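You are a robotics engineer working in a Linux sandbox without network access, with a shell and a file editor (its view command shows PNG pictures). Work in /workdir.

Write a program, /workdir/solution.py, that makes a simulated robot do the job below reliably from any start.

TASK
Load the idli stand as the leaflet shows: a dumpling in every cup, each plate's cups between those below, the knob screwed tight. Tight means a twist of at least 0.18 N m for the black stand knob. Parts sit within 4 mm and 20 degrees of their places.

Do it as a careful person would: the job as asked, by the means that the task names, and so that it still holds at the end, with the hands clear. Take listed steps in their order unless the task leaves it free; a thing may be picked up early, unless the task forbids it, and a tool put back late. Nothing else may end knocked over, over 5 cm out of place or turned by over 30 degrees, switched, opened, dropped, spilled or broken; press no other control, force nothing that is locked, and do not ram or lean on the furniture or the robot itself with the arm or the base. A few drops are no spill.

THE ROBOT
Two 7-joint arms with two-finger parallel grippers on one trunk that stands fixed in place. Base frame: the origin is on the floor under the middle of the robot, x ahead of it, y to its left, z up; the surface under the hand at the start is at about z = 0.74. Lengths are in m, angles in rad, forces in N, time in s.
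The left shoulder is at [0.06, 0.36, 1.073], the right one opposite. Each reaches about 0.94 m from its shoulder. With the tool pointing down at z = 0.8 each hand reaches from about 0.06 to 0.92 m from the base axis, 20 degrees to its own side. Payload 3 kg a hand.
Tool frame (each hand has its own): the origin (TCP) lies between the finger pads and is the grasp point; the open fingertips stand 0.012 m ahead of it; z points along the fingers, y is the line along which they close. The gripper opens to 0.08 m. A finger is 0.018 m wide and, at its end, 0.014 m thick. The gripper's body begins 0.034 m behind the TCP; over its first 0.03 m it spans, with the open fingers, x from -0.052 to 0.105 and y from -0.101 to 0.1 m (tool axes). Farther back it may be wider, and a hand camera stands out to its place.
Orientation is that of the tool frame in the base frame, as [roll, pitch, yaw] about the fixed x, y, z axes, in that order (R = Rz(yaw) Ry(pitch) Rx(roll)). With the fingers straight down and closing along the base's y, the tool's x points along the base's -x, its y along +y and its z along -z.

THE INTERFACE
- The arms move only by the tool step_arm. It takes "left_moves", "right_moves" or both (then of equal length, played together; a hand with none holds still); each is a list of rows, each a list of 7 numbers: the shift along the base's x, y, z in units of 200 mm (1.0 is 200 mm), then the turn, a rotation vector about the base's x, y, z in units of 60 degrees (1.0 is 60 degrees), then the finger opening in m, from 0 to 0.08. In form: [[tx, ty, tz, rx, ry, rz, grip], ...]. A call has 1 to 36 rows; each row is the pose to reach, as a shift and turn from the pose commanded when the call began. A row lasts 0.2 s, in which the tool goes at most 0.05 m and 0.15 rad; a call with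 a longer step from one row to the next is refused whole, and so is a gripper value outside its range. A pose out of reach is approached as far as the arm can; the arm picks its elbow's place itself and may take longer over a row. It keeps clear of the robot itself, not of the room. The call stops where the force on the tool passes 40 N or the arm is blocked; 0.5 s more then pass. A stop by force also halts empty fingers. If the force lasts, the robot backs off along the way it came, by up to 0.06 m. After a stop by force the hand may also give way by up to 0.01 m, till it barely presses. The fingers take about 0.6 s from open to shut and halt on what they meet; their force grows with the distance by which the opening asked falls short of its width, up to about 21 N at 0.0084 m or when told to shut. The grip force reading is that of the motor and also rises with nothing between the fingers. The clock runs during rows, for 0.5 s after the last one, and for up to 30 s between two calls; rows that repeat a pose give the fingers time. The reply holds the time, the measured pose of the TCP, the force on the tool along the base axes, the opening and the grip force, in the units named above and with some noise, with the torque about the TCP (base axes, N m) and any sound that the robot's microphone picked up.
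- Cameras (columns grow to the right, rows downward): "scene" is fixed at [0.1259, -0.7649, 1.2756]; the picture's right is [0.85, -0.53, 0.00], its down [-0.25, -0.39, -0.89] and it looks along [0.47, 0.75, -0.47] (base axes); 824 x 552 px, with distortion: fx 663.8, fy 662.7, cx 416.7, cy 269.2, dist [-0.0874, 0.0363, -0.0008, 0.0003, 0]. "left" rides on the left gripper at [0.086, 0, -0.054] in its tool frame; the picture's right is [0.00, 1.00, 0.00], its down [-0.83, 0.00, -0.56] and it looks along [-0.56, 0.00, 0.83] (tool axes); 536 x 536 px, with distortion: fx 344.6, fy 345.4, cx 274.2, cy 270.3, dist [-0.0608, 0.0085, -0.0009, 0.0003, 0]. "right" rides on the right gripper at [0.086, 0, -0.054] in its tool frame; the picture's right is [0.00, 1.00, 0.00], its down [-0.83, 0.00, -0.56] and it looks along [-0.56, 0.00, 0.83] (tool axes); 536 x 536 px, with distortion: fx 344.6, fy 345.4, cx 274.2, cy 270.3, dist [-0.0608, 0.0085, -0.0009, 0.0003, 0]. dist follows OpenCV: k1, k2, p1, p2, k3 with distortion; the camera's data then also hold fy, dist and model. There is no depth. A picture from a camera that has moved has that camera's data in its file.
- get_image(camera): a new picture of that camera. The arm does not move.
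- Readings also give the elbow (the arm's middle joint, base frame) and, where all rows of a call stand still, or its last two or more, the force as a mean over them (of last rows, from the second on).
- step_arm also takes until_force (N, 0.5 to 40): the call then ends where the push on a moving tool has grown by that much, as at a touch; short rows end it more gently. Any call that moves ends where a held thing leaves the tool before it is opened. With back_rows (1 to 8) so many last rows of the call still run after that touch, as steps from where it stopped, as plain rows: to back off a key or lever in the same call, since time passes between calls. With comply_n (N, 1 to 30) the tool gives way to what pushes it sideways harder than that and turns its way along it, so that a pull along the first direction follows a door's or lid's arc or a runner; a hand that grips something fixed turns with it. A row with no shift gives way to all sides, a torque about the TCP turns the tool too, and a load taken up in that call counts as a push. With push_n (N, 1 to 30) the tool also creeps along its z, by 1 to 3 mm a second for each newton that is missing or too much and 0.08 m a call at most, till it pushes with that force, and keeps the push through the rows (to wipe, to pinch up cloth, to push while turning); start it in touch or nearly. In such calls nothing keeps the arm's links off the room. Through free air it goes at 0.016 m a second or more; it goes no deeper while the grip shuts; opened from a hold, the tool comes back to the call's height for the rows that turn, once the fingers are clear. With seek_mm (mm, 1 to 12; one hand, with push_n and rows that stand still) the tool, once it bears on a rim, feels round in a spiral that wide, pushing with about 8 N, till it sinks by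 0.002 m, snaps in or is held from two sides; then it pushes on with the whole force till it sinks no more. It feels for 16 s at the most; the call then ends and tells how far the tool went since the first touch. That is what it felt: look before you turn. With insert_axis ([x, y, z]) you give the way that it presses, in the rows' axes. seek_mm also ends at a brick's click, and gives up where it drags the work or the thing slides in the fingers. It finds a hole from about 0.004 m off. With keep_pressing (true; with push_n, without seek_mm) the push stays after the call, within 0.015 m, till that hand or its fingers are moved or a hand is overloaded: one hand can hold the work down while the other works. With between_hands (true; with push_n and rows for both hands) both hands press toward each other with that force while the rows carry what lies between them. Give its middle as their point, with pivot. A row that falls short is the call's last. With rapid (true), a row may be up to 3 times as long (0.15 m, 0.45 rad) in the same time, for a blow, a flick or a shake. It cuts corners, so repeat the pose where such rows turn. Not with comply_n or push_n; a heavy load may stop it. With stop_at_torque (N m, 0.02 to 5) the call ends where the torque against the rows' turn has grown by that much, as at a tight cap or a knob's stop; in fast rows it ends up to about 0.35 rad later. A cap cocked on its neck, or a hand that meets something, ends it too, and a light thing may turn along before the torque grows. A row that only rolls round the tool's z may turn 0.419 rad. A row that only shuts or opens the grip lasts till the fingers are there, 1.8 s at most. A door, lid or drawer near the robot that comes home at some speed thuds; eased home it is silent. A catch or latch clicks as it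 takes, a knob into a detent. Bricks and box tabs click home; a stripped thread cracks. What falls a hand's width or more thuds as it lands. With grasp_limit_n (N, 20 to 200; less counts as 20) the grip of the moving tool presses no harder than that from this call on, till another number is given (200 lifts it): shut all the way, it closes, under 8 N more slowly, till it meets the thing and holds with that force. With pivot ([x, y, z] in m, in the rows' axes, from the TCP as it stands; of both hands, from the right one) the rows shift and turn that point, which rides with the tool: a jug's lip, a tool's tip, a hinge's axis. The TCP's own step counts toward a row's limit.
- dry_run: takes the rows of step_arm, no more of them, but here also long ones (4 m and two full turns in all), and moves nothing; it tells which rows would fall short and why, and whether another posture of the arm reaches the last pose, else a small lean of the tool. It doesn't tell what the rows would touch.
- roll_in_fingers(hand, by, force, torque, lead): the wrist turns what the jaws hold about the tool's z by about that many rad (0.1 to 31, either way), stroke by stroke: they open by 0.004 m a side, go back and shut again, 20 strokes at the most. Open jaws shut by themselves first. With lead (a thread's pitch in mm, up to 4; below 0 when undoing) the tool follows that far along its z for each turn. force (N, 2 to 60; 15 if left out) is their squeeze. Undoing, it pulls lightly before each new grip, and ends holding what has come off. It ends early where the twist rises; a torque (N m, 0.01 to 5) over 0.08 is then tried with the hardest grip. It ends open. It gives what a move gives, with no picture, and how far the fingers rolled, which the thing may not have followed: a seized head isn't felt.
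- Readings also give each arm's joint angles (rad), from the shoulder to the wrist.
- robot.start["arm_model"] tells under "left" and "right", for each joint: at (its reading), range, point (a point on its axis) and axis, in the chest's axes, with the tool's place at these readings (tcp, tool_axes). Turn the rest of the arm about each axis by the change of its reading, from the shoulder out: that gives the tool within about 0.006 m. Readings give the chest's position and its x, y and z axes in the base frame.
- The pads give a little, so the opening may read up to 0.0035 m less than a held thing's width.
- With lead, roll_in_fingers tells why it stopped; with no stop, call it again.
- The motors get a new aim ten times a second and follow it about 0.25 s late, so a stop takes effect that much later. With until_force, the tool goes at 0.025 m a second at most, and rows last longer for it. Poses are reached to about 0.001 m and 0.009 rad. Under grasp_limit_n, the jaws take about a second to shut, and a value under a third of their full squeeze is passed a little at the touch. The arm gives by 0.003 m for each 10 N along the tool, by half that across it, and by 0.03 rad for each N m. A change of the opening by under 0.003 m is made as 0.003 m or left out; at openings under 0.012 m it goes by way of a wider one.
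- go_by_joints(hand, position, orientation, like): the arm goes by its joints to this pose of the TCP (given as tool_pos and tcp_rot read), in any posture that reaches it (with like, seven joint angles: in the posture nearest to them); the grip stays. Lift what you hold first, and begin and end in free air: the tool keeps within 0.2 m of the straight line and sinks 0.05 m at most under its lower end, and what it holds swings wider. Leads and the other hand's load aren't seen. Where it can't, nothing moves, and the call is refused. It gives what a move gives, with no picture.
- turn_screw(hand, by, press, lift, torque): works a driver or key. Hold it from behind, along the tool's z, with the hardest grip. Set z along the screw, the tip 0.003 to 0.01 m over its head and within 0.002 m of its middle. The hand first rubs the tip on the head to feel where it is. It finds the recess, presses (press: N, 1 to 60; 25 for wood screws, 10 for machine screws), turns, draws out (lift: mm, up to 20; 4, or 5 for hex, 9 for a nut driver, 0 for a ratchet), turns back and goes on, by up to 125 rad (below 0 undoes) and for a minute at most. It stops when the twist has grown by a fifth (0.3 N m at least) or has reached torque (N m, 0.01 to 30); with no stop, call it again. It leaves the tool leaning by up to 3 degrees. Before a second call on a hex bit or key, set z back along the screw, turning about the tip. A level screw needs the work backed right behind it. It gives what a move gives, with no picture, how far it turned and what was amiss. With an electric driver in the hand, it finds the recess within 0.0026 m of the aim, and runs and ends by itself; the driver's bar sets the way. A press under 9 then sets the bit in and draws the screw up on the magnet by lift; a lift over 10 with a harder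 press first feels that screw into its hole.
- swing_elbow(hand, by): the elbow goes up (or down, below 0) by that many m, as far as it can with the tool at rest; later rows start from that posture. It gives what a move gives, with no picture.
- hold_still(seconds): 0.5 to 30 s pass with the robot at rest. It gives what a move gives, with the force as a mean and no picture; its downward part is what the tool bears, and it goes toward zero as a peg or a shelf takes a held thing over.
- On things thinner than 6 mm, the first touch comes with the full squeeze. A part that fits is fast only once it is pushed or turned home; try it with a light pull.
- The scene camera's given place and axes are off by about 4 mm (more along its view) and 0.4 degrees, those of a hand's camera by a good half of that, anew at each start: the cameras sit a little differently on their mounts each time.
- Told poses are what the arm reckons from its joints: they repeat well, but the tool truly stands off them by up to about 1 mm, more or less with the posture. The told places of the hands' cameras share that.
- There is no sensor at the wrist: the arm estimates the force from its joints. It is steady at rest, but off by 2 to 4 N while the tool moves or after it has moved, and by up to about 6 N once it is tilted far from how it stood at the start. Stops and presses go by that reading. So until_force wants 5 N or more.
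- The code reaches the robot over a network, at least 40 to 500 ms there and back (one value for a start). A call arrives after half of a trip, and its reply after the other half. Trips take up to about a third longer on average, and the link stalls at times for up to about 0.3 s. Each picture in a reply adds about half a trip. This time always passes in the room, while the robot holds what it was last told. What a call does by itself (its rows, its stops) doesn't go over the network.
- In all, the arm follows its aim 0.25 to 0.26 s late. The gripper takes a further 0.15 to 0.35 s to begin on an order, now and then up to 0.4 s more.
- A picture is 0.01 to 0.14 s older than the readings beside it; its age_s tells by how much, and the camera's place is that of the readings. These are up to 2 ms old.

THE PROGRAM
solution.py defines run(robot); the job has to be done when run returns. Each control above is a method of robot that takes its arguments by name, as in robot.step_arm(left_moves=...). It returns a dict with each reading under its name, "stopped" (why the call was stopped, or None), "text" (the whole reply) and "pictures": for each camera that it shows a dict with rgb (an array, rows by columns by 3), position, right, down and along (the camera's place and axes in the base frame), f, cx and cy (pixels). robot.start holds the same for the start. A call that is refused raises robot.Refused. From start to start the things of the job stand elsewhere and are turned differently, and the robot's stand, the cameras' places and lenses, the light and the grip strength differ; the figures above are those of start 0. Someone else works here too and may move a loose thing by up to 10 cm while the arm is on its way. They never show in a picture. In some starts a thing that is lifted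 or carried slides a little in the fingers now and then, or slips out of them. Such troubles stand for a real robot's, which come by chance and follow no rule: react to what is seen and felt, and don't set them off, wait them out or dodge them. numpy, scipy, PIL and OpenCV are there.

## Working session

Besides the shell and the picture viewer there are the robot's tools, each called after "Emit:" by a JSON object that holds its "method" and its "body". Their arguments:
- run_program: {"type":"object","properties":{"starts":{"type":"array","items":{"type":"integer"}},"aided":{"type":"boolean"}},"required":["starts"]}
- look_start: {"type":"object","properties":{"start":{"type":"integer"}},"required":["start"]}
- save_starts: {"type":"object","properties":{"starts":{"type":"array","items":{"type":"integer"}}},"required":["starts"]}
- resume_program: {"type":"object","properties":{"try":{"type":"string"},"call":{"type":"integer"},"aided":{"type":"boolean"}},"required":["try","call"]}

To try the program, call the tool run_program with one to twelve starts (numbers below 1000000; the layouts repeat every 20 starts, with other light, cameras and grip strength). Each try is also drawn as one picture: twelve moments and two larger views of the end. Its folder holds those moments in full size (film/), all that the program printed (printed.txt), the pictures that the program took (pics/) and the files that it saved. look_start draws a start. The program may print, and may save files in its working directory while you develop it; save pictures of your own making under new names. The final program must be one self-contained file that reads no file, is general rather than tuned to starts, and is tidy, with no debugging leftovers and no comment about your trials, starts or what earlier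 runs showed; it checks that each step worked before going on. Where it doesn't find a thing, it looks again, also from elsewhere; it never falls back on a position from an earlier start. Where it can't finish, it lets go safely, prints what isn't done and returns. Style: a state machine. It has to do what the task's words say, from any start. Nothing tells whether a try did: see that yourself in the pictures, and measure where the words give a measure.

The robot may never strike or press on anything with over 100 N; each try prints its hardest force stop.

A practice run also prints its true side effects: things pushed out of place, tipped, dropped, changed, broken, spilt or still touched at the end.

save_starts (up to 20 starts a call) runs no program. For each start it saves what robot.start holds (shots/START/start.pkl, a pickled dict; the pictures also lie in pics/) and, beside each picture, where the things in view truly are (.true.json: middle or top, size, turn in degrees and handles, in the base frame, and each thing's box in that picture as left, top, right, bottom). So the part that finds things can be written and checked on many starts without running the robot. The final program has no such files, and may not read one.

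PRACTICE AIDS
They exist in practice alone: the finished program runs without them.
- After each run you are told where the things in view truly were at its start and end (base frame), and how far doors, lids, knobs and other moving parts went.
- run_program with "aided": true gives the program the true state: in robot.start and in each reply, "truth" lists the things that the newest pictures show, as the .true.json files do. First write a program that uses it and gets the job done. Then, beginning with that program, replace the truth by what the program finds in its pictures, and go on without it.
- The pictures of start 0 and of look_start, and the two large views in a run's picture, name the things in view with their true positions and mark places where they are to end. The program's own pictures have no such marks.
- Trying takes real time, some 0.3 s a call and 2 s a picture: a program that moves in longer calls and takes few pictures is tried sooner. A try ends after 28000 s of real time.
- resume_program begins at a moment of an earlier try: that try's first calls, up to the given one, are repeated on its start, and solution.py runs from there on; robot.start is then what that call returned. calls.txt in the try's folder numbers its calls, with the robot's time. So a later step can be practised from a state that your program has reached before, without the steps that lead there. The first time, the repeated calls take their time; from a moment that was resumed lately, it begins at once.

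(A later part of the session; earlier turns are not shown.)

```bash
cd /workdir && cat src/e_job.py | tail -n +420; cat src/d_scene.py; cat src/dev.py
```

```text
        else:
            scene.caps += 1
        return self.release

    def let_go(self, kind):
        arm = self.arm
        arm.set_fingers(kind.width + 0.01)
        arm.set_fingers(arm.opening, 2)
        self.load = None
        arm.move(at_height(arm.pose, arm.pose[2] + 0.015), at_height(arm.pose, arm.table + TRAVEL), step=0.035)
        arm.opening = 0.08

    def release(self):
        self.placed = self.load.kind
        self.let_go(self.placed)
        return self.inspect

    def turn_plate(self):
        """Turns the top plate by its hub until its cups lie between those below."""
        arm, scene = self.arm, self.scene
        plate, turn = scene.top_plate(), np.array([0, 0, 0, -scene.stagger_error(), 0])
        poses = [hand_pose(plate[:3] + PLATES.grip_height * UP, yaw, PLATES.leans[0]) for yaw in arm.yaws()]
        self.reach(min(poses, key=lambda pose: arm.strain(pose, pose + turn, at_height(pose, arm.table + TRAVEL))), PLATES)
        self.close_on(PLATES)
        arm.move(arm.pose + turn)
        self.let_go(PLATES)
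        self.placed = PLATES
        return self.inspect

    def screw_on(self):
        """Sets the knob on the rod and spins it down to the top plate."""
        self.find_rod(self.load.local, 0.0015)
        self.load, self.scene.caps = None, PLATE_COUNT
        self.arm.run_down(self.scene.cap()[2] + 0.0315)
        self.log("rolled", self.arm.pos * 1e3, self.arm.reply["stopped"])
        return self.inspect

    def grip_knob(self):
        """Closes on the knob on the rod; gives the moment felt in a turn with the fingers still open."""
        arm, point = self.arm, self.scene.cap()[:3] + 0.029 * UP
        poses = [hand_pose(point, yaw, 0.0) for yaw in arm.yaws()]
        start = min(poses, key=lambda pose: arm.strain(pose, pose - (0, 0, 0, TWIST_STEPS * TWIST_STEP, 0)))
        self.reach(start, KNOBS)
        idle = [arm.twist() for _ in range(TWIST_STEPS)]
        self.log("idle", arm.side, np.degrees(start[3]), np.mean(idle), np.std(idle), np.array(idle))
        arm.move(start)
        self.close_on(KNOBS)
        return np.mean(idle)

    def tighten(self):
        """Turns the knob tight, pressing down so that the stand does not turn along."""
        arm, twists = self.arm, []
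        idle = self.grip_knob()
        push, lowest = TWIST_PUSH * min(arm.squeeze, 24), arm.pos[2] - 0.0045
        arm.play([arm.pose] * 10, push_n=push)
        while not is_tight(twists) and len(twists) < TWIST_STEPS and arm.pos[2] > lowest:
            twists.append(arm.twist(push_n=push) - idle)
            self.log("twist", twists[-1], np.mean(twists[-8:]), arm.pos[2] * 1e3, arm.lift, arm.gap)
        arm.move(at_height(arm.pose, arm.pose[2] + GIVE * push))
        arm.set_fingers(KNOBS.width + 0.008)
        arm.aim = arm.pos, arm.axes
        self.log("eased", arm.pos[2] * 1e3, arm.lift)
        self.knob_tight = is_tight(twists)
        if self.knob_tight:
            return self.inspect
        if np.mean(twists[-12:]) < 0.08:
            arm.run_down(self.scene.cap()[2] + 0.0315)
        raise Trouble("the knob is not tight yet")

    def put_back(self):
        """Sets the held part down where it came from."""
        arm, grasp = self.arm, self.load.grasp
        arm.travel(at_height(grasp, grasp[2] + HOVER))
        arm.feel_down(grasp)
        self.let_go(self.load.kind)
        return self.survey

    def holds(self):
        """Whether a part is in the fingers."""
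        load, arm = self.load, self.arm
        if load is None or load.local is None:
            return False
        arm.set_fingers(arm.opening, 2)
        return self.shows_dumpling(arm.look()) if load.kind is DUMPLINGS else arm.gap > load.kind.width / 2

    def recover(self):
        """Gets clear, then tries again with a held part or else looks over the table anew."""
        load, arm = self.load, self.arm
        if self.holds():
            load.tries += 1
            if load.tries > 2:
                return self.put_back
            return self.fill_cup if load.kind is DUMPLINGS else self.sight
        if load:
            self.failed_grasps.append(load.grasp)
            arm.set_fingers(load.kind.opening)
        self.load = None
        arm.rise()
        arm.opening = 0.08
        return self.calibrate if self.uncalibrated else self.survey

    def finish(self):
        """Tells what is not done, sets down what is held and takes the hands away."""
        scene = self.scene
        if not self.knob_tight:
            dumplings = 3 * max(scene.plates - 1, 0) + sum(scene.filled)
            print(f"Not done: the stand holds {scene.plates} of {PLATE_COUNT} plates, {dumplings} of "
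                  f"{3 * PLATE_COUNT} dumplings and {scene.caps} of {PLATE_COUNT - 1} spacers; the knob is not tight.")
        if self.holds():
            self.put_back()
        self.arm.park()


def run(robot):
    Job(robot).run()
from c_arm import *

PLATE_COUNT = 4
KINDS = (PLATES, SPACERS, DUMPLINGS, KNOBS)


def balls_at(kind, pose):
    return kind.balls + np.r_[pose[:3], 0]


class Scene:
    """What is known of the table: the loose parts, the stand and what is on it.

    A cap is what sits on a plate's hub: a spacer or, on the last plate, the knob.
    """

    def __init__(self):
        self.loose = {kind: [] for kind in KINDS}
        self.tray_spots = np.zeros((0, 3))
        self.back = None
        self.stand = None
        self.plates = self.caps = 0
        self.top_yaw = self.due_yaw = 0.0
        self.filled = [False] * 3

    def seat(self, tier):
        """The height of a plate's foot on the stand."""
        return self.stand[2] + FIRST_SEAT + tier * TIER

    def top_plate(self):
        return upright(*self.stand[:2], self.seat(self.plates - 1), self.top_yaw)

    def next_yaw(self):
        """The yaw at which a further plate has its cups between those below."""
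        return self.top_yaw + CUP_TURN / 2 if self.plates else 0.0

    def stagger_error(self):
        return wrap(self.top_yaw - self.due_yaw, CUP_TURN)

    def cup(self, index):
        """Where a dumpling stands in a cup of the top plate."""
        return upright(*self.top_plate()[:3] + CUP_CIRCLE * heading(self.top_yaw + index * CUP_TURN) + CUP_FLOOR * UP)

    def cap(self):
        """Where the cap of the top plate stands."""
        return self.top_plate() + upright(0, 0, HUB_TOP)

    def top_load(self):
        """Whether each cup of the top plate holds a dumpling, and its hub a cap."""
        return [*self.filled, self.caps == self.plates]

    def read_top(self, view):
        """The same as a picture shows it."""
        balls = [settle([view], DUMPLING, self.cup(index), 0.004) for index in range(3)]
        if self.plates < PLATE_COUNT:
            capped = view.match(COLLAR, lattice(self.cap(), x=(0.001, 0.0005), y=(0.001, 0.0005))).max() > 0.4
        else:
            capped = is_knob(view, best_of([view], KNOB, lattice(self.cap(), x=(0.002, 0.001), y=(0.002, 0.001), z=(0.006, 0.001))))
        return [*(is_dumpling(view, ball) for ball in balls), capped]

    def behind_stand(self, view, pose):
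        """Whether the stand or its load is in the line of sight to a place."""
        if self.stand is None:
            return False
        line = np.linspace(pose[:3] + 0.02 * UP, view.eye, 100)
        radius, top = (PLATE_RADIUS, self.seat(self.plates) - 0.004) if self.plates else (STAND_RADIUS, pose[2] + 0.025)
        return bool(np.any((apart(line, self.stand) < radius) & (line[:, 2] < top)))

    def in_plain_sight(self, view, kind, pose):
        steep = apart(view.eye, pose) < 0.75 * (view.eye[2] - pose[2])
        return steep and not self.behind_stand(view, pose) and view.shows(kind.outline.placed(pose, view.eye)[0][0]).all()

    def in_bounds(self, pose):
        return 0.2 < pose[0] < (self.back or 0.85) and abs(pose[1]) < 0.75

    def note(self, view, table):
        """Brings the loose parts up to date with a picture."""
        for kind in KINDS:
            found = [pose for pose in kind.find(view, table + TRAY)
                     if self.in_bounds(pose) and not self.behind_stand(view, pose)]
            if kind is PLATES:
                found = [pose for pose in found if self.stand is None or apart(pose, self.stand) > 0.05]
            else:
                found = [pose if self.on_tray(pose) else settle([view], kind.outline, pose - upright(0, 0, TRAY), 0.005)
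                         for pose in found if self.on_tray(pose) or not is_glint(view, pose)]
            unseen = [pose for pose in self.loose[kind] if not self.in_plain_sight(view, kind, pose)]
            self.loose[kind] = distinct(found + unseen, 0.9 * max(kind.width, 0.12 * (kind is PLATES)))
        for kind in KINDS[1:]:
            self.loose[kind] = [pose for pose in self.loose[kind]
                                if all(apart(pose, plate) > PLATE_RADIUS - 0.01 for plate in self.loose[PLATES])]

    def on_tray(self, pose):
        """Whether there is tray on all sides of a place."""
        offsets = self.tray_spots[apart(self.tray_spots, pose) < 0.05, :2] - pose[:2]
        return len({tuple(side) for side in offsets[abs(offsets).min(1) > 0.003] > 0}) == 4

    def note_trays(self, view, table):
        spots = lattice(upright(*view.eye[:2].round(2), table + TRAY_RIM), x=(0.25, 0.005), y=(0.25, 0.005))[:, :3]
        colours = view.colours(spots)
        self.tray_spots = np.vstack([self.tray_spots, spots[view.shows(spots)][is_red(colours) | is_green(colours)]])

    def set_back(self):
        """The hands keep in front of a slope that rises from just behind the farthest part."""
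        plates = max(pose[0] for pose in self.loose[PLATES]) + 0.1
        for kind in KINDS[1:]:
            self.loose[kind] = [pose for pose in self.loose[kind] if pose[0] < plates]
        self.back = max([plates] + [pose[0] + 0.05 for pose in self.loose[DUMPLINGS]])

    def nearest(self, kind, point, within):
        pose = min(self.loose[kind], key=lambda pose: apart(pose, point), default=None)
        return pose if pose is not None and apart(pose, point) < within else None

    def forget(self, kind, point):
        self.loose[kind] = [pose for pose in self.loose[kind] if apart(pose, point) > kind.width / 2]

    def obstacles(self, skip=None):
        """Everything as balls (x, y, z, radius), but for the loose part at skip."""
        balls = [balls_at(kind, pose) for kind in KINDS for pose in self.loose[kind]
                 if skip is None or apart(pose, skip) > 0.008]
        x, y, table = self.stand[:3]
        balls += [disc(STAND_RADIUS, 0.004, 0.006) + (x, y, table, 0),
                  [(x, y, table + z, 0.003) for z in np.arange(ROD_TOP, 0, -0.004)]]
        for tier in range(self.plates):
            balls.append(balls_at(PLATES, upright(x, y, self.seat(tier))))
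        balls += [balls_at(DUMPLINGS, self.cup(index)) for index in range(3) if self.filled[index]]
        if skip is not None and skip[2] < table + TRAY / 2:
            rim = self.tray_spots[apart(self.tray_spots, skip) < 0.06]
            balls.append(np.insert(rim - 0.002 * UP, 3, 0.002, axis=1))
        return np.vstack(balls)

    def clearance(self, arm, pose, opening, balls):
        """The least room between the hand at a pose and the balls or the slope at the back."""
        axes, boxes, wrist = attitude(*pose[3:]), hand_boxes(opening), arm.posture(pose)[0]
        balls = balls[apart(balls, pose) < 0.3]
        local = ((balls[:, :3] - pose[:3]) @ axes)[:, None]
        outside = np.maximum(np.maximum(boxes[:, 0] - local, local - boxes[:, 1]), 0)
        to_hand = np.linalg.norm(outside, axis=2).min(1)
        to_wrist = np.linalg.norm(balls[:, :3] - wrist, axis=1) - 0.075
        slope = unit(np.array([1.0, 0.0, -0.45]))
        reach = np.maximum(boxes[:, 0] * (slope @ axes), boxes[:, 1] * (slope @ axes)).sum(1).max()
        to_back = slope @ ((self.back, 0, arm.table) - pose[:3]) - reach
        return min(np.min(np.minimum(to_hand, to_wrist) - balls[:, 3], initial=1.0), to_back)


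import pickle, time, traceback, base64, zlib
LOG=[]; VIEWS=[]; CALLS=[0]; STATE=['']; SNAPS={}
def fmt(x):
    if isinstance(x,np.ndarray): return '['+' '.join(f'{v:.3g}' if abs(v)>=0.01 else '0' for v in x.ravel())+']'
    if isinstance(x,(float,np.floating)): return f'{x:.4g}'
    return str(x)
def _log(self,*a): LOG.append(f'{CALLS[0]:4d} '+' '.join(fmt(x) for x in a))
Job.log=_log
def dev_top(self,view):
    s=self.scene; p=fit_plate(view,s.top_plate()); B=[settle([view],DUMPLING,s.cup(i),0.004) for i in range(3)]
    hub=lattice(s.top_plate()+upright(0,0,HUB_TOP),x=(0.001,0.0005),y=(0.001,0.0005))
    return 'dz',(p[2]-s.top_plate()[2])*1e3,'yaw',np.degrees(s.top_yaw),'at',s.stand[:2]*1e3,view.match(PLATE,p),np.array([dumpling_likeness(view,b) for b in B]),'off',np.array([apart(b,s.cup(i))*1e3*s.filled[i] for i,b in enumerate(B)]),'collar',view.match(COLLAR,hub).max(),'knob',view.match(KNOB,lattice(s.cap(),x=(0.002,0.001),y=(0.002,0.001),z=(0.006,0.001)),slack=1).max(),''.join('01'[int(x)] for x in s.top_load())
Job.dev_top=dev_top
class Spy:
    def __init__(s,robot): s.r=robot; s.start=robot.start; s.Refused=robot.Refused
    def __getattr__(s,n):
        def call(**k):
            r=getattr(s.r,n)(**k); CALLS[0]+=1
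            t=r.get('text','')
            if r.get('stopped') or 'heard' in t: LOG.append(f"{CALLS[0]:4d}   ! {STATE[0]} {n} {r.get('stopped')} {[l for l in t.splitlines() if 'heard' in l]}")
            return r
        return call
_look=Arm.look
def look(self):
    v=_look(self)
    VIEWS.append(dict(call=CALLS[0],state=STATE[0],side=self.side,pic={k:x for k,x in v.picture.items() if k!='rgb'},pos=self.pos,rot=self.axes,gap=self.gap,mount=self.mount,table=self.table,scene=snap(JOB[0])))
    return v
Arm.look=look
JOB=[None]
def snap(j):
    s=dict(j.scene.__dict__); s['loose']={k.name:list(v) for k,v in s['loose'].items()}; s['tray_spots']=np.unique(s['tray_spots'].round(3),axis=0).astype(np.float32); s['filled']=list(s['filled'])
    l=None if j.load is None else {**j.load.__dict__,'kind':j.load.kind.name,'arm':j.load.arm.side}
    return pickle.loads(pickle.dumps(dict(scene=s,load=l,arm=j.arm.side,placed=j.placed and j.placed.name,arms=[dict(mount=a.mount,table=a.table,opening=a.opening,shoulder=a.shoulder,aim=a.aim) for a in j.arms])))
def traced(name):
    f=getattr(Job,name)
    def g(self):
        STATE[0]=name; SNAPS[CALLS[0],name]=snap(self)
        try: return f(self)
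        except Trouble as t: LOG.append(f'{CALLS[0]:4d} TROUBLE {name}: {t}'); raise
    g.__name__=name; setattr(Job,name,g)
def restore(robot,blob,calls):
    d=pickle.loads(zlib.decompress(base64.b64decode(blob))); K={k.name:k for k in KINDS}
    robot.start.setdefault('chest position',[0,0,1.073]); robot.start.setdefault('arm_model',{s:{'point':[[0.06,y,0]]} for s,y in(('left',.36),('right',-.36))})
    j=Job(robot); A={a.side:a for a in j.arms}
    for a,x in zip(j.arms,d['arms']): a.__dict__.update(x)
    j.scene.__dict__.update({{'spacers':'caps'}.get(k,k):v for k,v in d['scene'].items()}); j.scene.loose={K[k]:v for k,v in d['scene']['loose'].items()}
    j.arm=A[d['arm']]; j.placed=K.get(d['placed']); j.uncalibrated=[]
    if d['load']:
        l=d['load']; j.load=Load(K[l['kind']],A[l['arm']],l['source'],l['grasp'],l['end_yaw']); j.load.__dict__.update({k:v for k,v in l.items() if k not in('kind','arm')})
    CALLS[0]=calls
    return j
RESUME=None
def run(robot):
    import inspect
    src={n for n,f in vars(Job).items() if inspect.isfunction(f) and f.__code__.co_argcount==1 and n not in('log','run','wanted','overviews','close_gently','stand_views','let_go','holds','grip_knob','__init__') and not n.startswith('is_')}
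    for n in src: traced(n)
    spy=Spy(robot); t0=time.process_time()
    try:
        if RESUME:
            JOB[0]=j=restore(spy,RESUME[0],RESUME[1]); j.start=getattr(j,RESUME[2])
        else: JOB[0]=j=Job(spy)
        j.run()
    except Exception: LOG.append(traceback.format_exc()); print(traceback.format_exc()[-600:])
    open('log.txt','w').write('\n'.join(LOG)+f'\ncpu {time.process_time()-t0:.0f}\n'); pickle.dump(dict(views=VIEWS,snaps=SNAPS),open('dev.pkl','wb'))
```

```bash
cd /workdir && cat src/a_vision.py src/b_things.py; cat build.py; ls tmp runs | head -150
```

```text
import cv2
import numpy as np
from scipy.optimize import least_squares
from scipy.spatial.transform import Rotation

deg = np.radians
UP = np.array([0.0, 0.0, 1.0])


def unit(v):
    return v / np.linalg.norm(v, axis=-1, keepdims=True)


def wrap(angle, period=2 * np.pi):
    return (angle + period / 2) % period - period / 2


def heading(angle):
    return np.stack([np.cos(angle), np.sin(angle), np.zeros_like(angle)], -1)


def apart(a, b):
    """Horizontal distance."""
    return np.linalg.norm(np.asarray(a)[..., :2] - np.asarray(b)[..., :2], axis=-1)


def upright(x, y, z, yaw=0.0):
    return np.array([x, y, z, yaw, 0.0, 0.0])


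def arc(radius, z, count, middle=(0.0, 0.0, 0.0), span=(0.0, 360.0)):
    """Points on a level circle, each with its tangent."""
    angle = deg(span[0] + (span[1] - span[0]) * (np.arange(count) + 0.5) / count)
    return np.hstack([middle + radius * heading(angle) + z * UP, heading(angle + np.pi / 2)])


def flanks(radius, low, high, count):
    """The two sides of an upright cylinder that is seen from the x axis."""
    return np.array([[0, y, z, 0, 0, 1] for y in (-radius, radius) for z in np.linspace(low, high, count)])


class Outline:
    """Edges of a thing about its origin.

    A pose is (x, y, z, yaw, tilt about x, tilt about y). An "upright" outline
    turns its x axis to the camera, a "round" one its z axis, about a point
    that lies higher than the origin by lift.
    """

    def __init__(self, *parts, facing=None, lift=0.0):
        self.points, self.tangents = np.hsplit(np.vstack(parts), 2)
        self.facing, self.lift = facing, lift

    def placed(self, poses, eye):
        poses = np.atleast_2d(poses)
        origins = poses[:, :3] + self.lift * UP
        sight = unit(eye - origins)
        if self.facing:
            side = unit(np.cross(UP, sight) + 1e-9)
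            top = sight if self.facing == "round" else np.broadcast_to(UP, sight.shape)
            axes = np.stack([np.cross(side, top), side, top], 1)
        else:
            axes = Rotation.from_euler("zxy", poses[:, 3:]).as_matrix().transpose(0, 2, 1)
        return origins[:, None] + self.points @ axes, self.tangents @ axes


def finger_blocks(gap):
    """Corners of the fingers' tips and roots in the tool frame."""
    tip = (0.010, ((-0.001, 0.014), (0.016, 0.014), (-0.001, -0.011), (0.018, -0.011)))
    root = (0.012, ((0.002, -0.004), (0.017, 0.0), (0.016, -0.036), (0.036, -0.032)))
    return [np.array([(x, sign * (gap / 2 + y), z) for x in (-half, half) for y, z in section])
            for sign in (-1, 1) for half, section in (tip, root)]


class View:
    """A hand camera's picture with the camera's place."""

    def __init__(self, picture, tool, tool_axes, gap, mount):
        self.picture = picture
        self.rgb = cv2.GaussianBlur(picture["rgb"].astype(np.float32), (0, 0), 0.7)
        self.lens = np.array([[picture["f"], 0, picture["cx"]], [0, picture["fy"], picture["cy"]], [0, 0, 1]])
        self.dist = np.array(picture["dist"], float)
        self.brightness = np.median(self.rgb[::4, ::4])
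        self.remount(mount)
        light = cv2.GaussianBlur(self.rgb, (0, 0), 8).mean(2, keepdims=True) + 25
        dx, dy = (cv2.Scharr(self.rgb, cv2.CV_32F, *order) / 32 / light for order in ((1, 0), (0, 1)))
        self.edges = np.dstack([(dx * dx).mean(2), (dx * dy).mean(2), (dy * dy).mean(2), np.ones_like(light)])
        self.grain = 3 * np.median(self.edges[..., 0] + self.edges[..., 2]) + 1e-5
        for block in finger_blocks(gap):
            self.hide(tool + block @ tool_axes.T)

    def remount(self, mount):
        """Corrects the camera's told place by a shift and a turn in its own axes."""
        told = Rotation.from_matrix([self.picture[key] for key in ("right", "down", "along")]).as_matrix()
        self.eye = np.array(self.picture["position"]) + mount[:3] @ told
        self.axes = Rotation.from_rotvec(mount[3:]).as_matrix() @ told

    def hide(self, points):
        """Leaves out what lies behind the hull of these points."""
        cv2.fillConvexPoly(self.edges, cv2.convexHull(self.project(points).astype(np.int32)), (0, 0, 0, 0))

    def project(self, points):
        x, y, z = np.moveaxis((points - self.eye) @ self.axes.T, -1, 0)
        z = np.maximum(z, 1e-3)
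        x, y = np.clip(x / z, -2, 2), np.clip(y / z, -2, 2)
        k1, k2, p1, p2, k3 = self.dist
        r2 = x * x + y * y
        scale = 1 + r2 * (k1 + r2 * (k2 + r2 * k3))
        u = x * scale + 2 * p1 * x * y + p2 * (r2 + 2 * x * x)
        v = y * scale + 2 * p2 * x * y + p1 * (r2 + 2 * y * y)
        return np.stack([u * self.lens[0, 0] + self.lens[0, 2], v * self.lens[1, 1] + self.lens[1, 2]], -1)

    def pixels_per_mm(self, pose):
        return self.lens[0, 0] / np.linalg.norm(self.eye - pose[:3]) / 1000

    def on_level(self, pixels, z):
        flat = cv2.undistortPoints(pixels.reshape(-1, 1, 2).astype(float), self.lens, self.dist)[:, 0]
        rays = np.c_[flat, np.ones(len(flat))] @ self.axes
        return self.eye + rays * ((z - self.eye[2]) / np.minimum(rays[:, 2:], -0.05))

    @staticmethod
    def sample(image, pixels):
        pixels = pixels.astype(np.float32)
        rows = pixels.reshape(len(pixels), -1, 2)
        parts = [cv2.remap(image, rows[k:k + 30000], None, cv2.INTER_LINEAR) for k in range(0, len(rows), 30000)]
        return np.concatenate(parts).reshape(pixels.shape[:-1] + image.shape[2:])

    def shows(self, points):
        return self.sample(self.edges, self.project(points))[..., 3] > 0.99

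    def colours(self, points):
        """The colours at those of the points that are in plain sight."""
        return self.sample(self.rgb, self.project(points))[self.shows(points)]

    def trace(self, outline, poses):
        """Where the outline falls in the picture, and its normals there."""
        points, tangents = outline.placed(poses, self.eye)
        pixels = self.project(points)
        along = unit(self.project(points + 1e-4 * tangents) - pixels + 1e-9)
        return pixels, along[..., ::-1] * (-1, 1)

    def edge_across(self, pixels, normals):
        """The squared contrast across the normals, that in all ways, and visibility."""
        xx, xy, yy, seen = np.moveaxis(self.sample(self.edges, pixels), -1, 0)
        nx, ny = np.moveaxis(normals, -1, 0)
        return xx * nx * nx + 2 * xy * nx * ny + yy * ny * ny, xx + yy, seen

    def match(self, outline, poses, slack=0.0):
        """How well the picture's edges follow the outline, give or take slack pixels; 1 is best."""
        poses, scores = np.atleast_2d(poses), []
        for chunk in np.array_split(poses, 1 + len(poses) * len(outline.points) // 200000):
            pixels, normals = self.trace(outline, chunk)
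            agreement = -1.0
            for shift in {-slack, 0.0, slack}:
                across, total, seen = self.edge_across(pixels + shift * normals, normals)
                agreement = np.maximum(agreement, (2 * across - total) / (total + self.grain))
            scores.append(np.sum(agreement * seen, 1) / np.maximum(seen.sum(1), 0.6 * seen.shape[1]))
        return np.concatenate(scores)

    def search(self, outline, z, least, most):
        """The best poses of an outline on a level, over the whole picture."""
        grid = np.stack(np.meshgrid(*(np.arange(0, n, 2) for n in self.rgb.shape[1::-1])), -1)
        poses = np.tile(upright(0, 0, z), (grid.size // 2, 1))
        poses[:, :2] = self.on_level(grid, z + outline.lift + outline.points[:, 2].mean())[:, :2]
        scores = self.match(outline, poses).astype(np.float32).reshape(grid.shape[:2])
        peaks = np.flatnonzero((scores >= cv2.dilate(scores, np.ones((7, 7)))) & (scores > least))
        return poses[peaks[np.argsort(-scores.flat[peaks])][:most]]

    def snap(self, outline, pose, reach):
        """The edge nearest to each point of the outline: pixel, normal and weight."""
        pixels, normals = (a[0] for a in self.trace(outline, pose))
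        steps = np.linspace(-reach, reach, 25)
        across, total, seen = self.edge_across(pixels[:, None] + steps[:, None] * normals[:, None], normals[:, None])
        height = np.sqrt(np.maximum(across, 0)) * (1 - 0.3 * (steps / reach) ** 2)
        best, rows = height.argmax(1), np.arange(len(pixels))
        near = np.maximum(height - 0.7 * height.max(1, keepdims=True), 0) * (abs(steps - steps[best, None]) < 1.3)
        offset = (near * steps).sum(1) / (near.sum(1) + 1e-9)
        weight = np.maximum(2 * across - total, 0)[rows, best] / (total[rows, best] + 2 * self.grain)
        weight *= (best > 0) & (best < len(steps) - 1) & (seen.min(1) > 0.99)
        return pixels + offset[:, None] * normals, normals, weight

    def misfit(self, outline, pose, snapped):
        pixels, normals, weight = snapped
        return ((self.project(outline.placed(pose, self.eye)[0][0]) - pixels) * normals).sum(1) * weight


def lattice(pose, **spans):
    """Poses round a pose; a span is (how far, step)."""
    names = ("x", "y", "z", "yaw", "tilt_x", "tilt_y")
    steps = [np.arange(-spans[n][0], spans[n][0] + 1e-9, spans[n][1]) if n in spans else [0.0] for n in names]
    return pose + np.stack(np.meshgrid(*steps), -1).reshape(-1, 6)


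def best_of(views, outline, poses):
    return poses[np.argmax(sum(view.match(outline, poses) for view in views))]


def refine(views, outline, pose, free):
    """Draws the outline onto the edges of the pictures by the free parts of its pose."""
    pose = np.array(pose, float)
    for reach in (3.0, 2.0, 1.5):
        snapped, start = [view.snap(outline, pose, reach) for view in views], pose.copy()

        def misfit(change):
            pose[free] = start[free] + change * 1e-3
            return np.concatenate([v.misfit(outline, pose, s) for v, s in zip(views, snapped)] + [0.02 * change])

        misfit(least_squares(misfit, np.zeros(len(free)), loss="soft_l1", f_scale=0.3).x)
    return pose
from a_vision import *

# Sizes of the things; heights count from a thing's foot.
TRAY, TRAY_RIM = 0.004, 0.012
PLATE_RADIUS, PLATE_FACE, HUB_FOOT, HUB_TOP = 0.0795, 0.012, 0.004, 0.024
CUP_CIRCLE, CUP_TURN, CUP_FLOOR = 0.044, deg(120), 0.001
SPACER_RADIUS, SPACER_TOP = 0.009, 0.022
DUMPLING_RADIUS, DUMPLING_MIDDLE = 0.0187, 0.017
KNOB_RADIUS = 0.0165
STAND_RADIUS, FIRST_SEAT, TIER, ROD_TOP = 0.060, 0.018, 0.040, 0.172

STEAM_HOLES = [arc(0.0015, PLATE_FACE, 6, 0.0577 * heading(a) + r * heading(b))
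               for a in deg([60, 180, 300])
               for r, b in [(0.0, 0.0)] + [(0.0076, b) for b in deg(range(30, 390, 60))]]
CUP_RIMS = [arc(0.029, PLATE_FACE, 40, CUP_CIRCLE * heading(a)) for a in deg([0, 120, 240])]
HOLES = Outline(*STEAM_HOLES)
RIM = Outline(arc(PLATE_RADIUS - 0.001, PLATE_FACE, 40))
PLATE = Outline(*STEAM_HOLES, *CUP_RIMS)
SPACER = Outline(arc(SPACER_RADIUS, SPACER_TOP, 24), arc(0.0035, SPACER_TOP, 16))
COLLAR = Outline(arc(SPACER_RADIUS, SPACER_TOP, 14, span=(-75, 75)), flanks(SPACER_RADIUS, 0.004, 0.02, 5),
                 facing="upright")
DUMPLING = Outline(arc(DUMPLING_RADIUS, 0, 32), facing="round", lift=DUMPLING_MIDDLE)
SKIN = Outline(arc(0.004, 0, 8), arc(0.008, 0, 16), arc(0.012, 0, 24), facing="round", lift=DUMPLING_MIDDLE)
KNOB = Outline(arc(KNOB_RADIUS, 0.0265, 18, span=(90, 270)), arc(KNOB_RADIUS, 0.013, 18, span=(-90, 90)),
               facing="upright")
FOOT = Outline(arc(STAND_RADIUS, 0.002, 40))
BASE = Outline(arc(STAND_RADIUS, 0.002, 60), arc(0.009, 0.022, 16), flanks(0.003, 0.03, 0.16, 12), facing="upright")
SHAFT_EDGES = flanks(0.003, ROD_TOP - 0.05, ROD_TOP - 0.002, 14)
TIP_EDGES = (arc(0.0021, ROD_TOP, 12), arc(0.003, ROD_TOP - 0.001, 8, span=(90, 270)),
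             arc(0.003, ROD_TOP - 0.014, 8, span=(-70, 70)))
SHAFT = Outline(SHAFT_EDGES, facing="upright")
TIP = Outline(*TIP_EDGES, facing="upright")
ROD = Outline(SHAFT_EDGES, *TIP_EDGES, facing="upright")


def distinct(poses, gap):
    kept = []
    for pose in poses:
        if all(apart(pose, other) > gap for other in kept):
            kept.append(pose)
    return kept


def settle(views, outline, guess, far, free=(0, 1)):
    """The best fit within so far of the guess."""
    span = (far, min(far / 4, 0.001))
    return refine(views, outline, best_of(views, outline, lattice(guess, x=span, y=span)), list(free))


def ring_colours(view, pose, radius, z):
    return view.colours(pose[:3] + arc(radius, z, 16)[:, :3])


def is_red(colours):
    return colours[..., 0] > 1.45 * colours[..., 1:].max(-1)


def is_green(colours):
    return colours[..., 1] > 1.25 * colours[..., ::2].max(-1)


def fit_plate(view, guess):
    """The plate whose rim is about at the guess."""
    pose = best_of([view], RIM, lattice(guess, x=(0.003, 0.001), y=(0.003, 0.001), z=(0.008, 0.002)))
    turns = [lattice(start, x=(0.001, 0.001), y=(0.001, 0.001), yaw=(deg(60), deg(1.5))) for start in (guess, pose)]
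    pose = best_of([view], PLATE, np.vstack(turns))
    sight = (view.eye - pose[:3]) / (view.eye[2] - pose[2])
    depths = pose + np.arange(-0.009, 0.01, 0.0015)[:, None] * upright(*sight)
    near = [lattice(start, x=(0.002, 0.001), y=(0.002, 0.001), yaw=(deg(1.5), deg(1.5))) for start in depths]
    return refine([view], PLATE, best_of([view], PLATE, np.vstack(near)), [0, 1, 2, 3])


def is_plate(view, pose):
    return view.match(HOLES, pose)[0] > 0.3 and view.match(PLATE, pose)[0] > 0.45


def find_plates(view, level):
    fits = [fit_plate(view, guess) for guess in view.search(RIM, level, 0.5, 4)]
    return distinct([pose for pose in fits if is_plate(view, pose)], 0.05)


def dumpling_likeness(view, pose):
    """High for a pale ball with a clear outline and a smooth skin."""
    pixels, normals = view.trace(SKIN, pose)
    _, contrast, seen = view.edge_across(pixels, normals)
    seen = seen > 0.99
    if seen.mean() < 0.75:
        return 0.0
    colour = np.median(view.sample(view.rgb, pixels)[seen], 0)
    if colour.min() < 0.5 * colour.max() or colour.mean() < 0.55 * view.brightness:
        return 0.0
    scale = view.pixels_per_mm(pose)
    return view.match(DUMPLING, pose, slack=scale)[0] - 4 * scale * np.sqrt(np.percentile(contrast[seen], 80))


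def is_dumpling(view, pose):
    return dumpling_likeness(view, pose) > 0.55


def is_glint(view, pose):
    """A lamp's reflection on the floor looks like a ball, but is far brighter than all round it."""
    middle, around = ring_colours(view, pose, 0.005, DUMPLING_MIDDLE), ring_colours(view, pose, 0.05, DUMPLING_MIDDLE)
    return min(len(middle), len(around)) > 0 and np.median(around.max(1)) < 0.63 * np.median(middle.max(1))


def is_spacer(view, pose):
    bore, top = (ring_colours(view, pose, radius, SPACER_TOP) for radius in (0.001, 0.0063))
    if min(len(bore), len(top)) < 14 or view.match(SPACER, pose)[0] < 0.62:
        return False
    return np.median(bore[:, 1]) < 0.85 * np.percentile(top[:, 1], 15)


def is_knob(view, pose):
    head, around = ring_colours(view, pose, 0.011, 0.024), ring_colours(view, pose, 0.028, 0.01)
    if min(len(head), len(around)) < 10 or view.match(KNOB, pose, slack=0.6 * view.pixels_per_mm(pose))[0] < 0.66:
        return False
    grey = np.mean(is_red(head + 10) | is_green(head + 10)) < 0.2
    return grey and np.percentile(head.max(1), 20) < 0.65 * np.median(around.max(1)) and not is_dumpling(view, pose)


class Kind:
    """How one kind of part looks, what room it takes up and how it is gripped."""

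    def __init__(self, name, outline, is_there, balls, grip_height, leans, opening, width):
        self.name, self.outline, self.is_there, self.balls = name, outline, is_there, np.array(balls)
        self.grip_height, self.leans, self.opening, self.width = grip_height, deg(leans), opening, width

    def find(self, view, level):
        if self is PLATES:
            return find_plates(view, level)
        fits = [settle([view], self.outline, guess, 0.002) for guess in view.search(self.outline, level, 0.42, 24)]
        return distinct([pose for pose in fits if self.is_there(view, pose)], 0.015)


def disc(radius, z, ball):
    """Balls (x, y, z, radius) that fill a level disc."""
    rings = [arc(r, z, int(2 * np.pi * r / ball) + 1)[:, :3] for r in np.arange(radius - ball, 0, -2 * ball)]
    return np.insert(np.vstack(rings), 3, ball, axis=1)


PLATES = Kind("plate", PLATE, is_plate, [*disc(PLATE_RADIUS, 0.006, 0.006), (0, 0, 0.016, 0.011)],
              grip_height=0.029, leans=(38, 10), opening=0.04, width=0.019)
SPACERS = Kind("spacer", SPACER, is_spacer, [(0, 0, 0.007, 0.010), (0, 0, 0.014, 0.011)],
               grip_height=0.024, leans=(38, 10), opening=0.032, width=0.018)
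DUMPLINGS = Kind("dumpling", DUMPLING, is_dumpling, [(0, 0, DUMPLING_MIDDLE, 0.019)],
                 grip_height=0.023, leans=(12, 0, 24), opening=0.05, width=0.037)
KNOBS = Kind("knob", KNOB, is_knob, [(0, 0, 0.017, 0.018)],
             grip_height=0.027, leans=(0,), opening=0.048, width=0.034)


def calibrate(views, poses):
    """The camera's offset on its mount, from several views of one plate at rest.

    Gives the offset, the plate's pose and the worst view's misfit in pixels.
    """
    snapped = [view.snap(HOLES, refine([view], HOLES, pose, [0, 1, 2, 3]), 2.0) for view, pose in zip(views, poses)]
    first = upright(*np.mean(poses, 0)[:3], poses[0][3])
    turns = [np.round((pose[3] - first[3]) / CUP_TURN) * CUP_TURN for pose in poses]

    def misfits(change):
        for view, edges, turn in zip(views, snapped, turns):
            view.remount(change[:6] * 1e-3)
            yield view.misfit(HOLES, first + upright(*change[6:9] * 1e-3, change[9] * 1e-3 + turn), edges)

    def cost(change):
        return np.concatenate([*misfits(change), change[:6] / (2.5, 2.5, 5, 5, 5, 5)])

    change = least_squares(cost, np.zeros(10), loss="soft_l1", f_scale=0.5).x
    worst = max(np.sqrt(np.mean(errors ** 2)) for errors in misfits(change))
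    return change[:6] * 1e-3, first + upright(*change[6:] * 1e-3), worst
"""build.py [dev [extra.py]]: joins src/ into solution.py; dev adds logging and saves the views."""
import sys,re,glob
dev=len(sys.argv)>1
out=open('/workdir/src/head.txt').read()
for f in sorted(glob.glob('/workdir/src/[a-e]_*.py')):
    s=open(f).read()
    s=re.sub(r'^from [a-e]_\w+ import \*\n\n?','\n\n',s,flags=re.M)
    if not dev: s=re.sub(r'^ *self\.log\(.*\n','',s,flags=re.M)
    out+=s
if dev:
    out+=open('/workdir/src/dev.py').read()
    for f in sys.argv[2:]: out+=open(f).read()
open('/workdir/solution.py','w').write(out)
compile(out,'solution.py','exec')
runs:
002_start1
003_start0
004_start0
005_start0
006_start0
007_start0
008_start0
009_start0
010_start0
011_start1
011_start12
011_start15
011_start3
011_start6
011_start9
012_start0
013_start0
014_start0
014_start3
015_start3
016_start3
017_start3
018_start3
019_start3
020_start0
021_start0
022_start0
023_start0
024_start0
025_start0
026_start0
027_start1
027_start2
027_start3
028_start4
028_start5
028_start6
028_start7
028_start8
028_start9

tmp:
R.pkl
arm0.py
base.py
cam.py
data.py
ed.py
m.png
m2.png
mkresume.py
mont.py
mounts.pkl
resume.py
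show.py
sum.py
t1.py
t10.py
t11.py
t12.py
t13.py
t14.py
t15.py
t16.py
t17.py
t18.py
t19.py
t2.py
t20.py
t21.py
t22.py
t3.py
t30.py
t31.py
t32.py
t33.py
t34.py
t4.py
t5.py
t6.py
t7.py
t8.py
t9.py
tile.py
tile0.png
tile1.png
tile2.png
tile3.png
x1.py
z1.py
z2.py
```

```bash
cd /workdir && cat tmp/sum.py tmp/mkresume.py tmp/ed.py tmp/x1.py tmp/data.py tmp/show.py; grep -n "grip\b\|TROUBLE\|!" runs/028_start4/log.txt | head -60; ls runs/028_start4 | head -20
```

```text
"""sum.py RUN: a short digest of each start's log."""
import sys,glob,re,numpy as np
for d in sorted(glob.glob(f'/workdir/runs/{int(sys.argv[1]):03d}_*')):
    L=open(d+'/log.txt').read().splitlines(); print('==',d.split('/')[-1],L[-1])
    num=lambda l:[float(x) for x in re.findall(r'-?\d+\.?\d*(?:e-?\d+)?',l)]
    yaws=[];last=None
    for l in L:
        if ' inspect plate' in l: yaws.append(re.search(r'yaw (\S+)',l).group(1))
    print(' plate yaws',[round((float(y)-60*k+60)%120-60,1) for k,y in enumerate(yaws)])
    print(' pokes',sum(' poke ' in l for l in L))
    g=[num(l)[1:4] for l in L if ' grip dumpling' in l]; print(' dumpling gaps',[round(x[0]*1e3,1) for x in g],'force',min(x[2] for x in g),max(x[2] for x in g))
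    h=[num(l)[1] for l in L if ' held ' in l]; print(' held',min(h),max(h),'squeeze',[num(l)[3] for l in L if ' grip plate' in l][:1])
    t=[num(l) for l in L if re.match(r' *\d+ twist ',l)]
    if t: print(' twist n',len(t),'mean8',[round(x[2],2) for x in t[7::4]],t[-1][2],'z',t[0][3],t[-1][3])
    for l in L:
        if 'TROUBLE' in l or 'Traceback' in l or ('!' in l and 'changed by as much' not in l and 'rose to the torque' not in l) or 'heard' in l: print('  ',l[:200])
"""mkresume.py RUN CALL STATE [start_state]: writes tmp/resume.py"""
import sys,glob,pickle,zlib,base64
run=glob.glob(f'/workdir/runs/{int(sys.argv[1]):03d}_*')[0] if sys.argv[1].isdigit() else '/workdir/runs/'+sys.argv[1]
S=pickle.load(open(run+'/dev.pkl','rb'))['snaps']; key=(int(sys.argv[2]),sys.argv[3])
open('/workdir/tmp/resume.py','w').write(f"\nRESUME=({base64.b64encode(zlib.compress(pickle.dumps(S[key])))!r},{key[0]},{sys.argv[-1]!r})\n")
def sub(f,a,b):
    s=open(f).read(); assert s.count(a)==1,(f,s.count(a),a); open(f,'w').write(s.replace(a,b))
def between(f,a,b,new):
    s=open(f).read(); i=s.index(a); j=s.index(b,i); open(f,'w').write(s[:i]+new+s[j:])
A,B,C,D,E,DEV=['/workdir/src/'+n+'.py' for n in('a_vision','b_things','c_arm','d_scene','e_job','dev')]
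PUSH=10
def exp(self):
    load,arm,scene=self.load,self.arm,self.scene; R=self.robot
    arm.read(R.hold_still(seconds=0.5)); arm.aim=arm.pos,arm.axes; arm.opening=0.05
    def truth():
        T=R.get_image(camera='scene').get('truth',[])
        return [(t['name'][-5:],t.get('turn',t.get('yaw_deg',t.get('yaw')))) for t in T if 'knob' in t['name'] or 'stand' in t['name']]+[len(T)]
    p=arm.pose; p[4]=0; p[3]=deg(60); p[2]=0.9320; arm.move(p)
    idle=np.array([arm.twist() for k in range(24)]); self.log('free',idle,idle.mean(),idle.std()); arm.move(p)
    arm.set_fingers(0.0); arm.set_fingers(0.0,2); self.log('shut',truth())
    arm.play([arm.pose]*10,push_n=PUSH)
    for j in range(12):
        o=np.array([arm.twist(push_n=PUSH) for k in range(2)])-idle.mean()
        self.log(np.degrees(arm.pose[3]),o,arm.pos[2]*1e3,arm.gap,arm.lift,truth()); arm.look()
Job.exp=exp
import sys,pickle,json,glob,numpy as np,cv2
sys.path.insert(0,'/workdir/src')
from scipy.spatial.transform import Rotation
def run11(s):
    return pickle.load(open(f'/workdir/runs/011_start{s}/data.pkl','rb'))
def shots(s):
    st=pickle.load(open(f'/workdir/shots/{s}/start.pkl','rb')); T={}
    for f in glob.glob(f'/workdir/shots/{s}/**/*.true.json',recursive=True):
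        J=json.load(open(f)); J=J if isinstance(J,list) else J.get('things',J)
        for t in J: T[(t['name'],tuple(t['centre']))]=t
    return [dict(tag='start',side=h,pic=st['pictures'][h],pos=np.array(st[h+'_tool_pos']),rot=Rotation.from_euler('xyz',st[h+'_tcp_rot']).as_matrix(),truth=list(T.values())) for h in('left','right')]
def old(f,side=None):
    d=pickle.load(open(f'/workdir/runs/{f}.pkl','rb')); L=d['last']
    side=side or min(('left','right'),key=lambda h:np.linalg.norm(np.array(L[h+'_tool_pos'])-d['pic']['position']))
    return dict(tag=f,side=side,pic=d['pic'],pos=np.array(L[side+'_tool_pos']),rot=Rotation.from_euler('xyz',L[side+'_tcp_rot']).as_matrix(),gap=L[side+'_finger_gap'],truth=d.get('truth'))
def tile(ims,cols,out):
    H=max(i.shape[0] for i in ims); W=max(i.shape[1] for i in ims); rows=(len(ims)+cols-1)//cols
    T=np.zeros((rows*H,cols*W,3),np.uint8)
    for k,i in enumerate(ims): T[k//cols*H:k//cols*H+i.shape[0],k%cols*W:k%cols*W+i.shape[1]]=i
    cv2.imwrite(out,T[...,::-1])
def views11(s,tags=None):
    from a_vision import View
    M=pickle.load(open('/workdir/tmp/mounts.pkl','rb')); out=[]
    for d in run11(s):
        if tags and d['tag'] not in tags: continue
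        v=View(d['pic'],d['pos'],d['rot'],0.08,M[s,d['side']][0]); v.d=d; v.table=M[s,d['side']][1]; out.append(v)
    return out
def truth11(s):
    T={}
    for d in run11(s)[5:]:
        for t in d['truth']: T[t['name'],tuple(t['centre'])]=t
    return list(T.values())
def runviews(run,states=None,calls=None):
    from a_vision import View
    run=glob.glob(f'/workdir/runs/{run}')[0] if '_' in str(run) else glob.glob(f'/workdir/runs/{int(run):03d}_*')[0]
    D=pickle.load(open(run+'/dev.pkl','rb')); fs=sorted(f for f in glob.glob(run+'/pics/*_left.png')+glob.glob(run+'/pics/*_right.png') if not f.split('/')[-1].startswith('000'))
    fs.sort(key=lambda f:int(f.split('/')[-1].split('_')[0])); fs=fs[len(fs)-len(D['views']):]
    for d,f in zip(D['views'],fs):
        if (states and d['state'] not in states) or (calls and d['call'] not in calls): continue
        pic=dict(d['pic'],rgb=cv2.imread(f)[...,::-1].copy())
        v=View(pic,d['pos'],d['rot'],d['gap'],d['mount']); v.d=d; v.table=d['table']; v.run=run; v.file=f; yield v
def scene_of(v):
    from d_scene import Scene,KINDS
    s=Scene(); s.__dict__.update(v.d['scene']['scene']); s.loose={k:list(s.loose[k.name]) for k in KINDS}; return s
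def draw(im,v,O,p,c=(255,0,0)):
    for u in v.trace(O,p)[0][0]: cv2.circle(im,(int(round(u[0])),int(round(u[1]))),0,c,-1)
from data import *
from d_scene import *
run=sys.argv[1]; calls=[int(a) for a in sys.argv[2:]]; ims=[]
for v in runviews(run,calls=calls):
    im=v.picture['rgb'].copy(); s=scene_of(v)
    for k in KINDS:
        for p in s.loose[k]: draw(im,v,RIM if k is PLATES else k.outline,p)
    if s.plates: draw(im,v,PLATE,s.top_plate(),(0,255,255))
    cv2.putText(im,f"{v.d['call']} {v.d['state']}",(5,15),0,0.5,(255,255,0),1); ims.append(im)
tile(ims,min(3,len(ims)),'/workdir/tmp/m.png')
5:  55 grip plate 0.0182 0 34.5 [544 527 773]
12:  74   ! grip step_arm stopped in row 2 (left hand): the held thing left the tool; the commanded pose is now the measured one []
13:  74 grip dumpling 0.0317 0.035 4.9 [497 330 767]
14:  74 TROUBLE grip: the fingers did not close on the dumpling
18: 101 grip dumpling 0.0362 0.035 1 [486 31 767]
20: 104 TROUBLE fill_cup: the dumpling is not in the fingers
25: 132 grip dumpling 0.0346 0.0347 1.4 [486 31.3 767]
27: 135 TROUBLE fill_cup: the dumpling is not in the fingers
32: 163 grip dumpling 0.0333 0.035 1.4 [485 30.4 767]
37: 179 grip dumpling 0.0333 0.035 1.5 [415 17 767]
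42: 195 grip dumpling 0.0336 0.035 1.8 [565 21.2 767]
47: 213 grip spacer 0.017 0 34.6 [327 -52.2 768]
50: 220   ! thread step_arm stopped in row 2 (right hand): the force on the tool changed by as much as was asked; the commanded pose now lies on the row's line, as far along as the tool got []
56: 237 grip plate 0.0182 0 35.6 [542 -176 774]
63: 255   ! grip step_arm stopped in row 2 (right hand): the held thing left the tool; the commanded pose is now the measured one []
64: 255 grip dumpling 0.0326 0.0347 3.8 [492 -51.5 767]
66: 258 TROUBLE fill_cup: the dumpling is not in the fingers
71: 285   ! grip step_arm stopped in row 2 (left hand): the held thing left the tool; the commanded pose is now the measured one []
72: 285 grip dumpling 0.033 0.035 2.9 [497 330 766]
74: 288 TROUBLE fill_cup: the dumpling is not in the fingers
79: 315 grip dumpling 0.033 0.0347 2 [492 -51.1 767]
84: 330   ! grip step_arm stopped in row 2 (right hand): the held thing left the tool; the commanded pose is now the measured one []
85: 330 grip dumpling 0.0333 0.035 3.1 [566 -47.8 767]
86: 331   ! grip step_arm None ['heard: thud']
88: 334 TROUBLE fill_cup: the dumpling is not in the fingers
93: 362   ! grip step_arm stopped in row 2 (left hand): the held thing left the tool; the commanded pose is now the measured one []
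94: 362 grip dumpling 0.0278 0.035 12.2 [496 330 767]
95: 362 TROUBLE grip: the fingers did not close on the dumpling
99: 388 grip dumpling 0.0342 0.035 23.1 [566 -46.1 768]
101: 392 TROUBLE fill_cup: the dumpling is not in the fingers
106: 420 grip dumpling 0.0349 0.035 0.3 [421 329 767]
108: 423 TROUBLE fill_cup: the dumpling is not in the fingers
113: 450   ! grip step_arm stopped in row 2 (right hand): the held thing left the tool; the commanded pose is now the measured one []
114: 450 grip dumpling 0.0326 0.0347 2.2 [566 -47 768]
116: 453 TROUBLE fill_cup: the dumpling is not in the fingers
121: 481 grip dumpling 0.0342 0.035 1.8 [420 329 767]
126: 497   ! grip step_arm stopped in row 2 (left hand): the held thing left the tool; the commanded pose is now the measured one []
127: 497 grip dumpling 0.0285 0.035 13.9 [571 329 768]
128: 497 TROUBLE grip: the fingers did not close on the dumpling
132: 523 grip dumpling 0.0342 0.035 1.3 [417 -52.4 767]
137: 536 TROUBLE approach: the spacer is not where it was
141: 563 grip spacer 0.016 0 34.7 [382 256 764]
145: 571   ! thread step_arm stopped in row 14 (left hand): the force on the tool changed by as much as was asked; the commanded pose now lies on the row's line, as far along as the tool got []
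149: 582 grip plate 0.0182 0 34.8 [370 526 774]
153: 590   ! thread step_arm stopped in row 10 (left hand): the force on the tool changed by as much as was asked; the commanded pose now lies on the row's line, as far along as the tool got []
157: 600 grip dumpling 0.0333 0.035 1.4 [572 330 766]
162: 615   ! grip step_arm stopped in row 2 (left hand): the held thing left the tool; the commanded pose is now the measured one []
163: 615 grip dumpling 0.0278 0.035 12.9 [497 399 767]
164: 615 TROUBLE grip: the fingers did not close on the dumpling
166: 635 TROUBLE inspect: the right arm stopped: the pose was not reached
170: 659 grip dumpling 0.0342 0.035 2.1 [496 399 766]
175: 674   ! grip step_arm stopped in row 2 (left hand): the held thing left the tool; the commanded pose is now the measured one []
176: 674 grip dumpling 0.033 0.035 2 [421 399 767]
178: 677 TROUBLE fill_cup: the dumpling is not in the fingers
calls.txt
dev.pkl
film
film.png
log.txt
pics
printed.txt
solution.py
```

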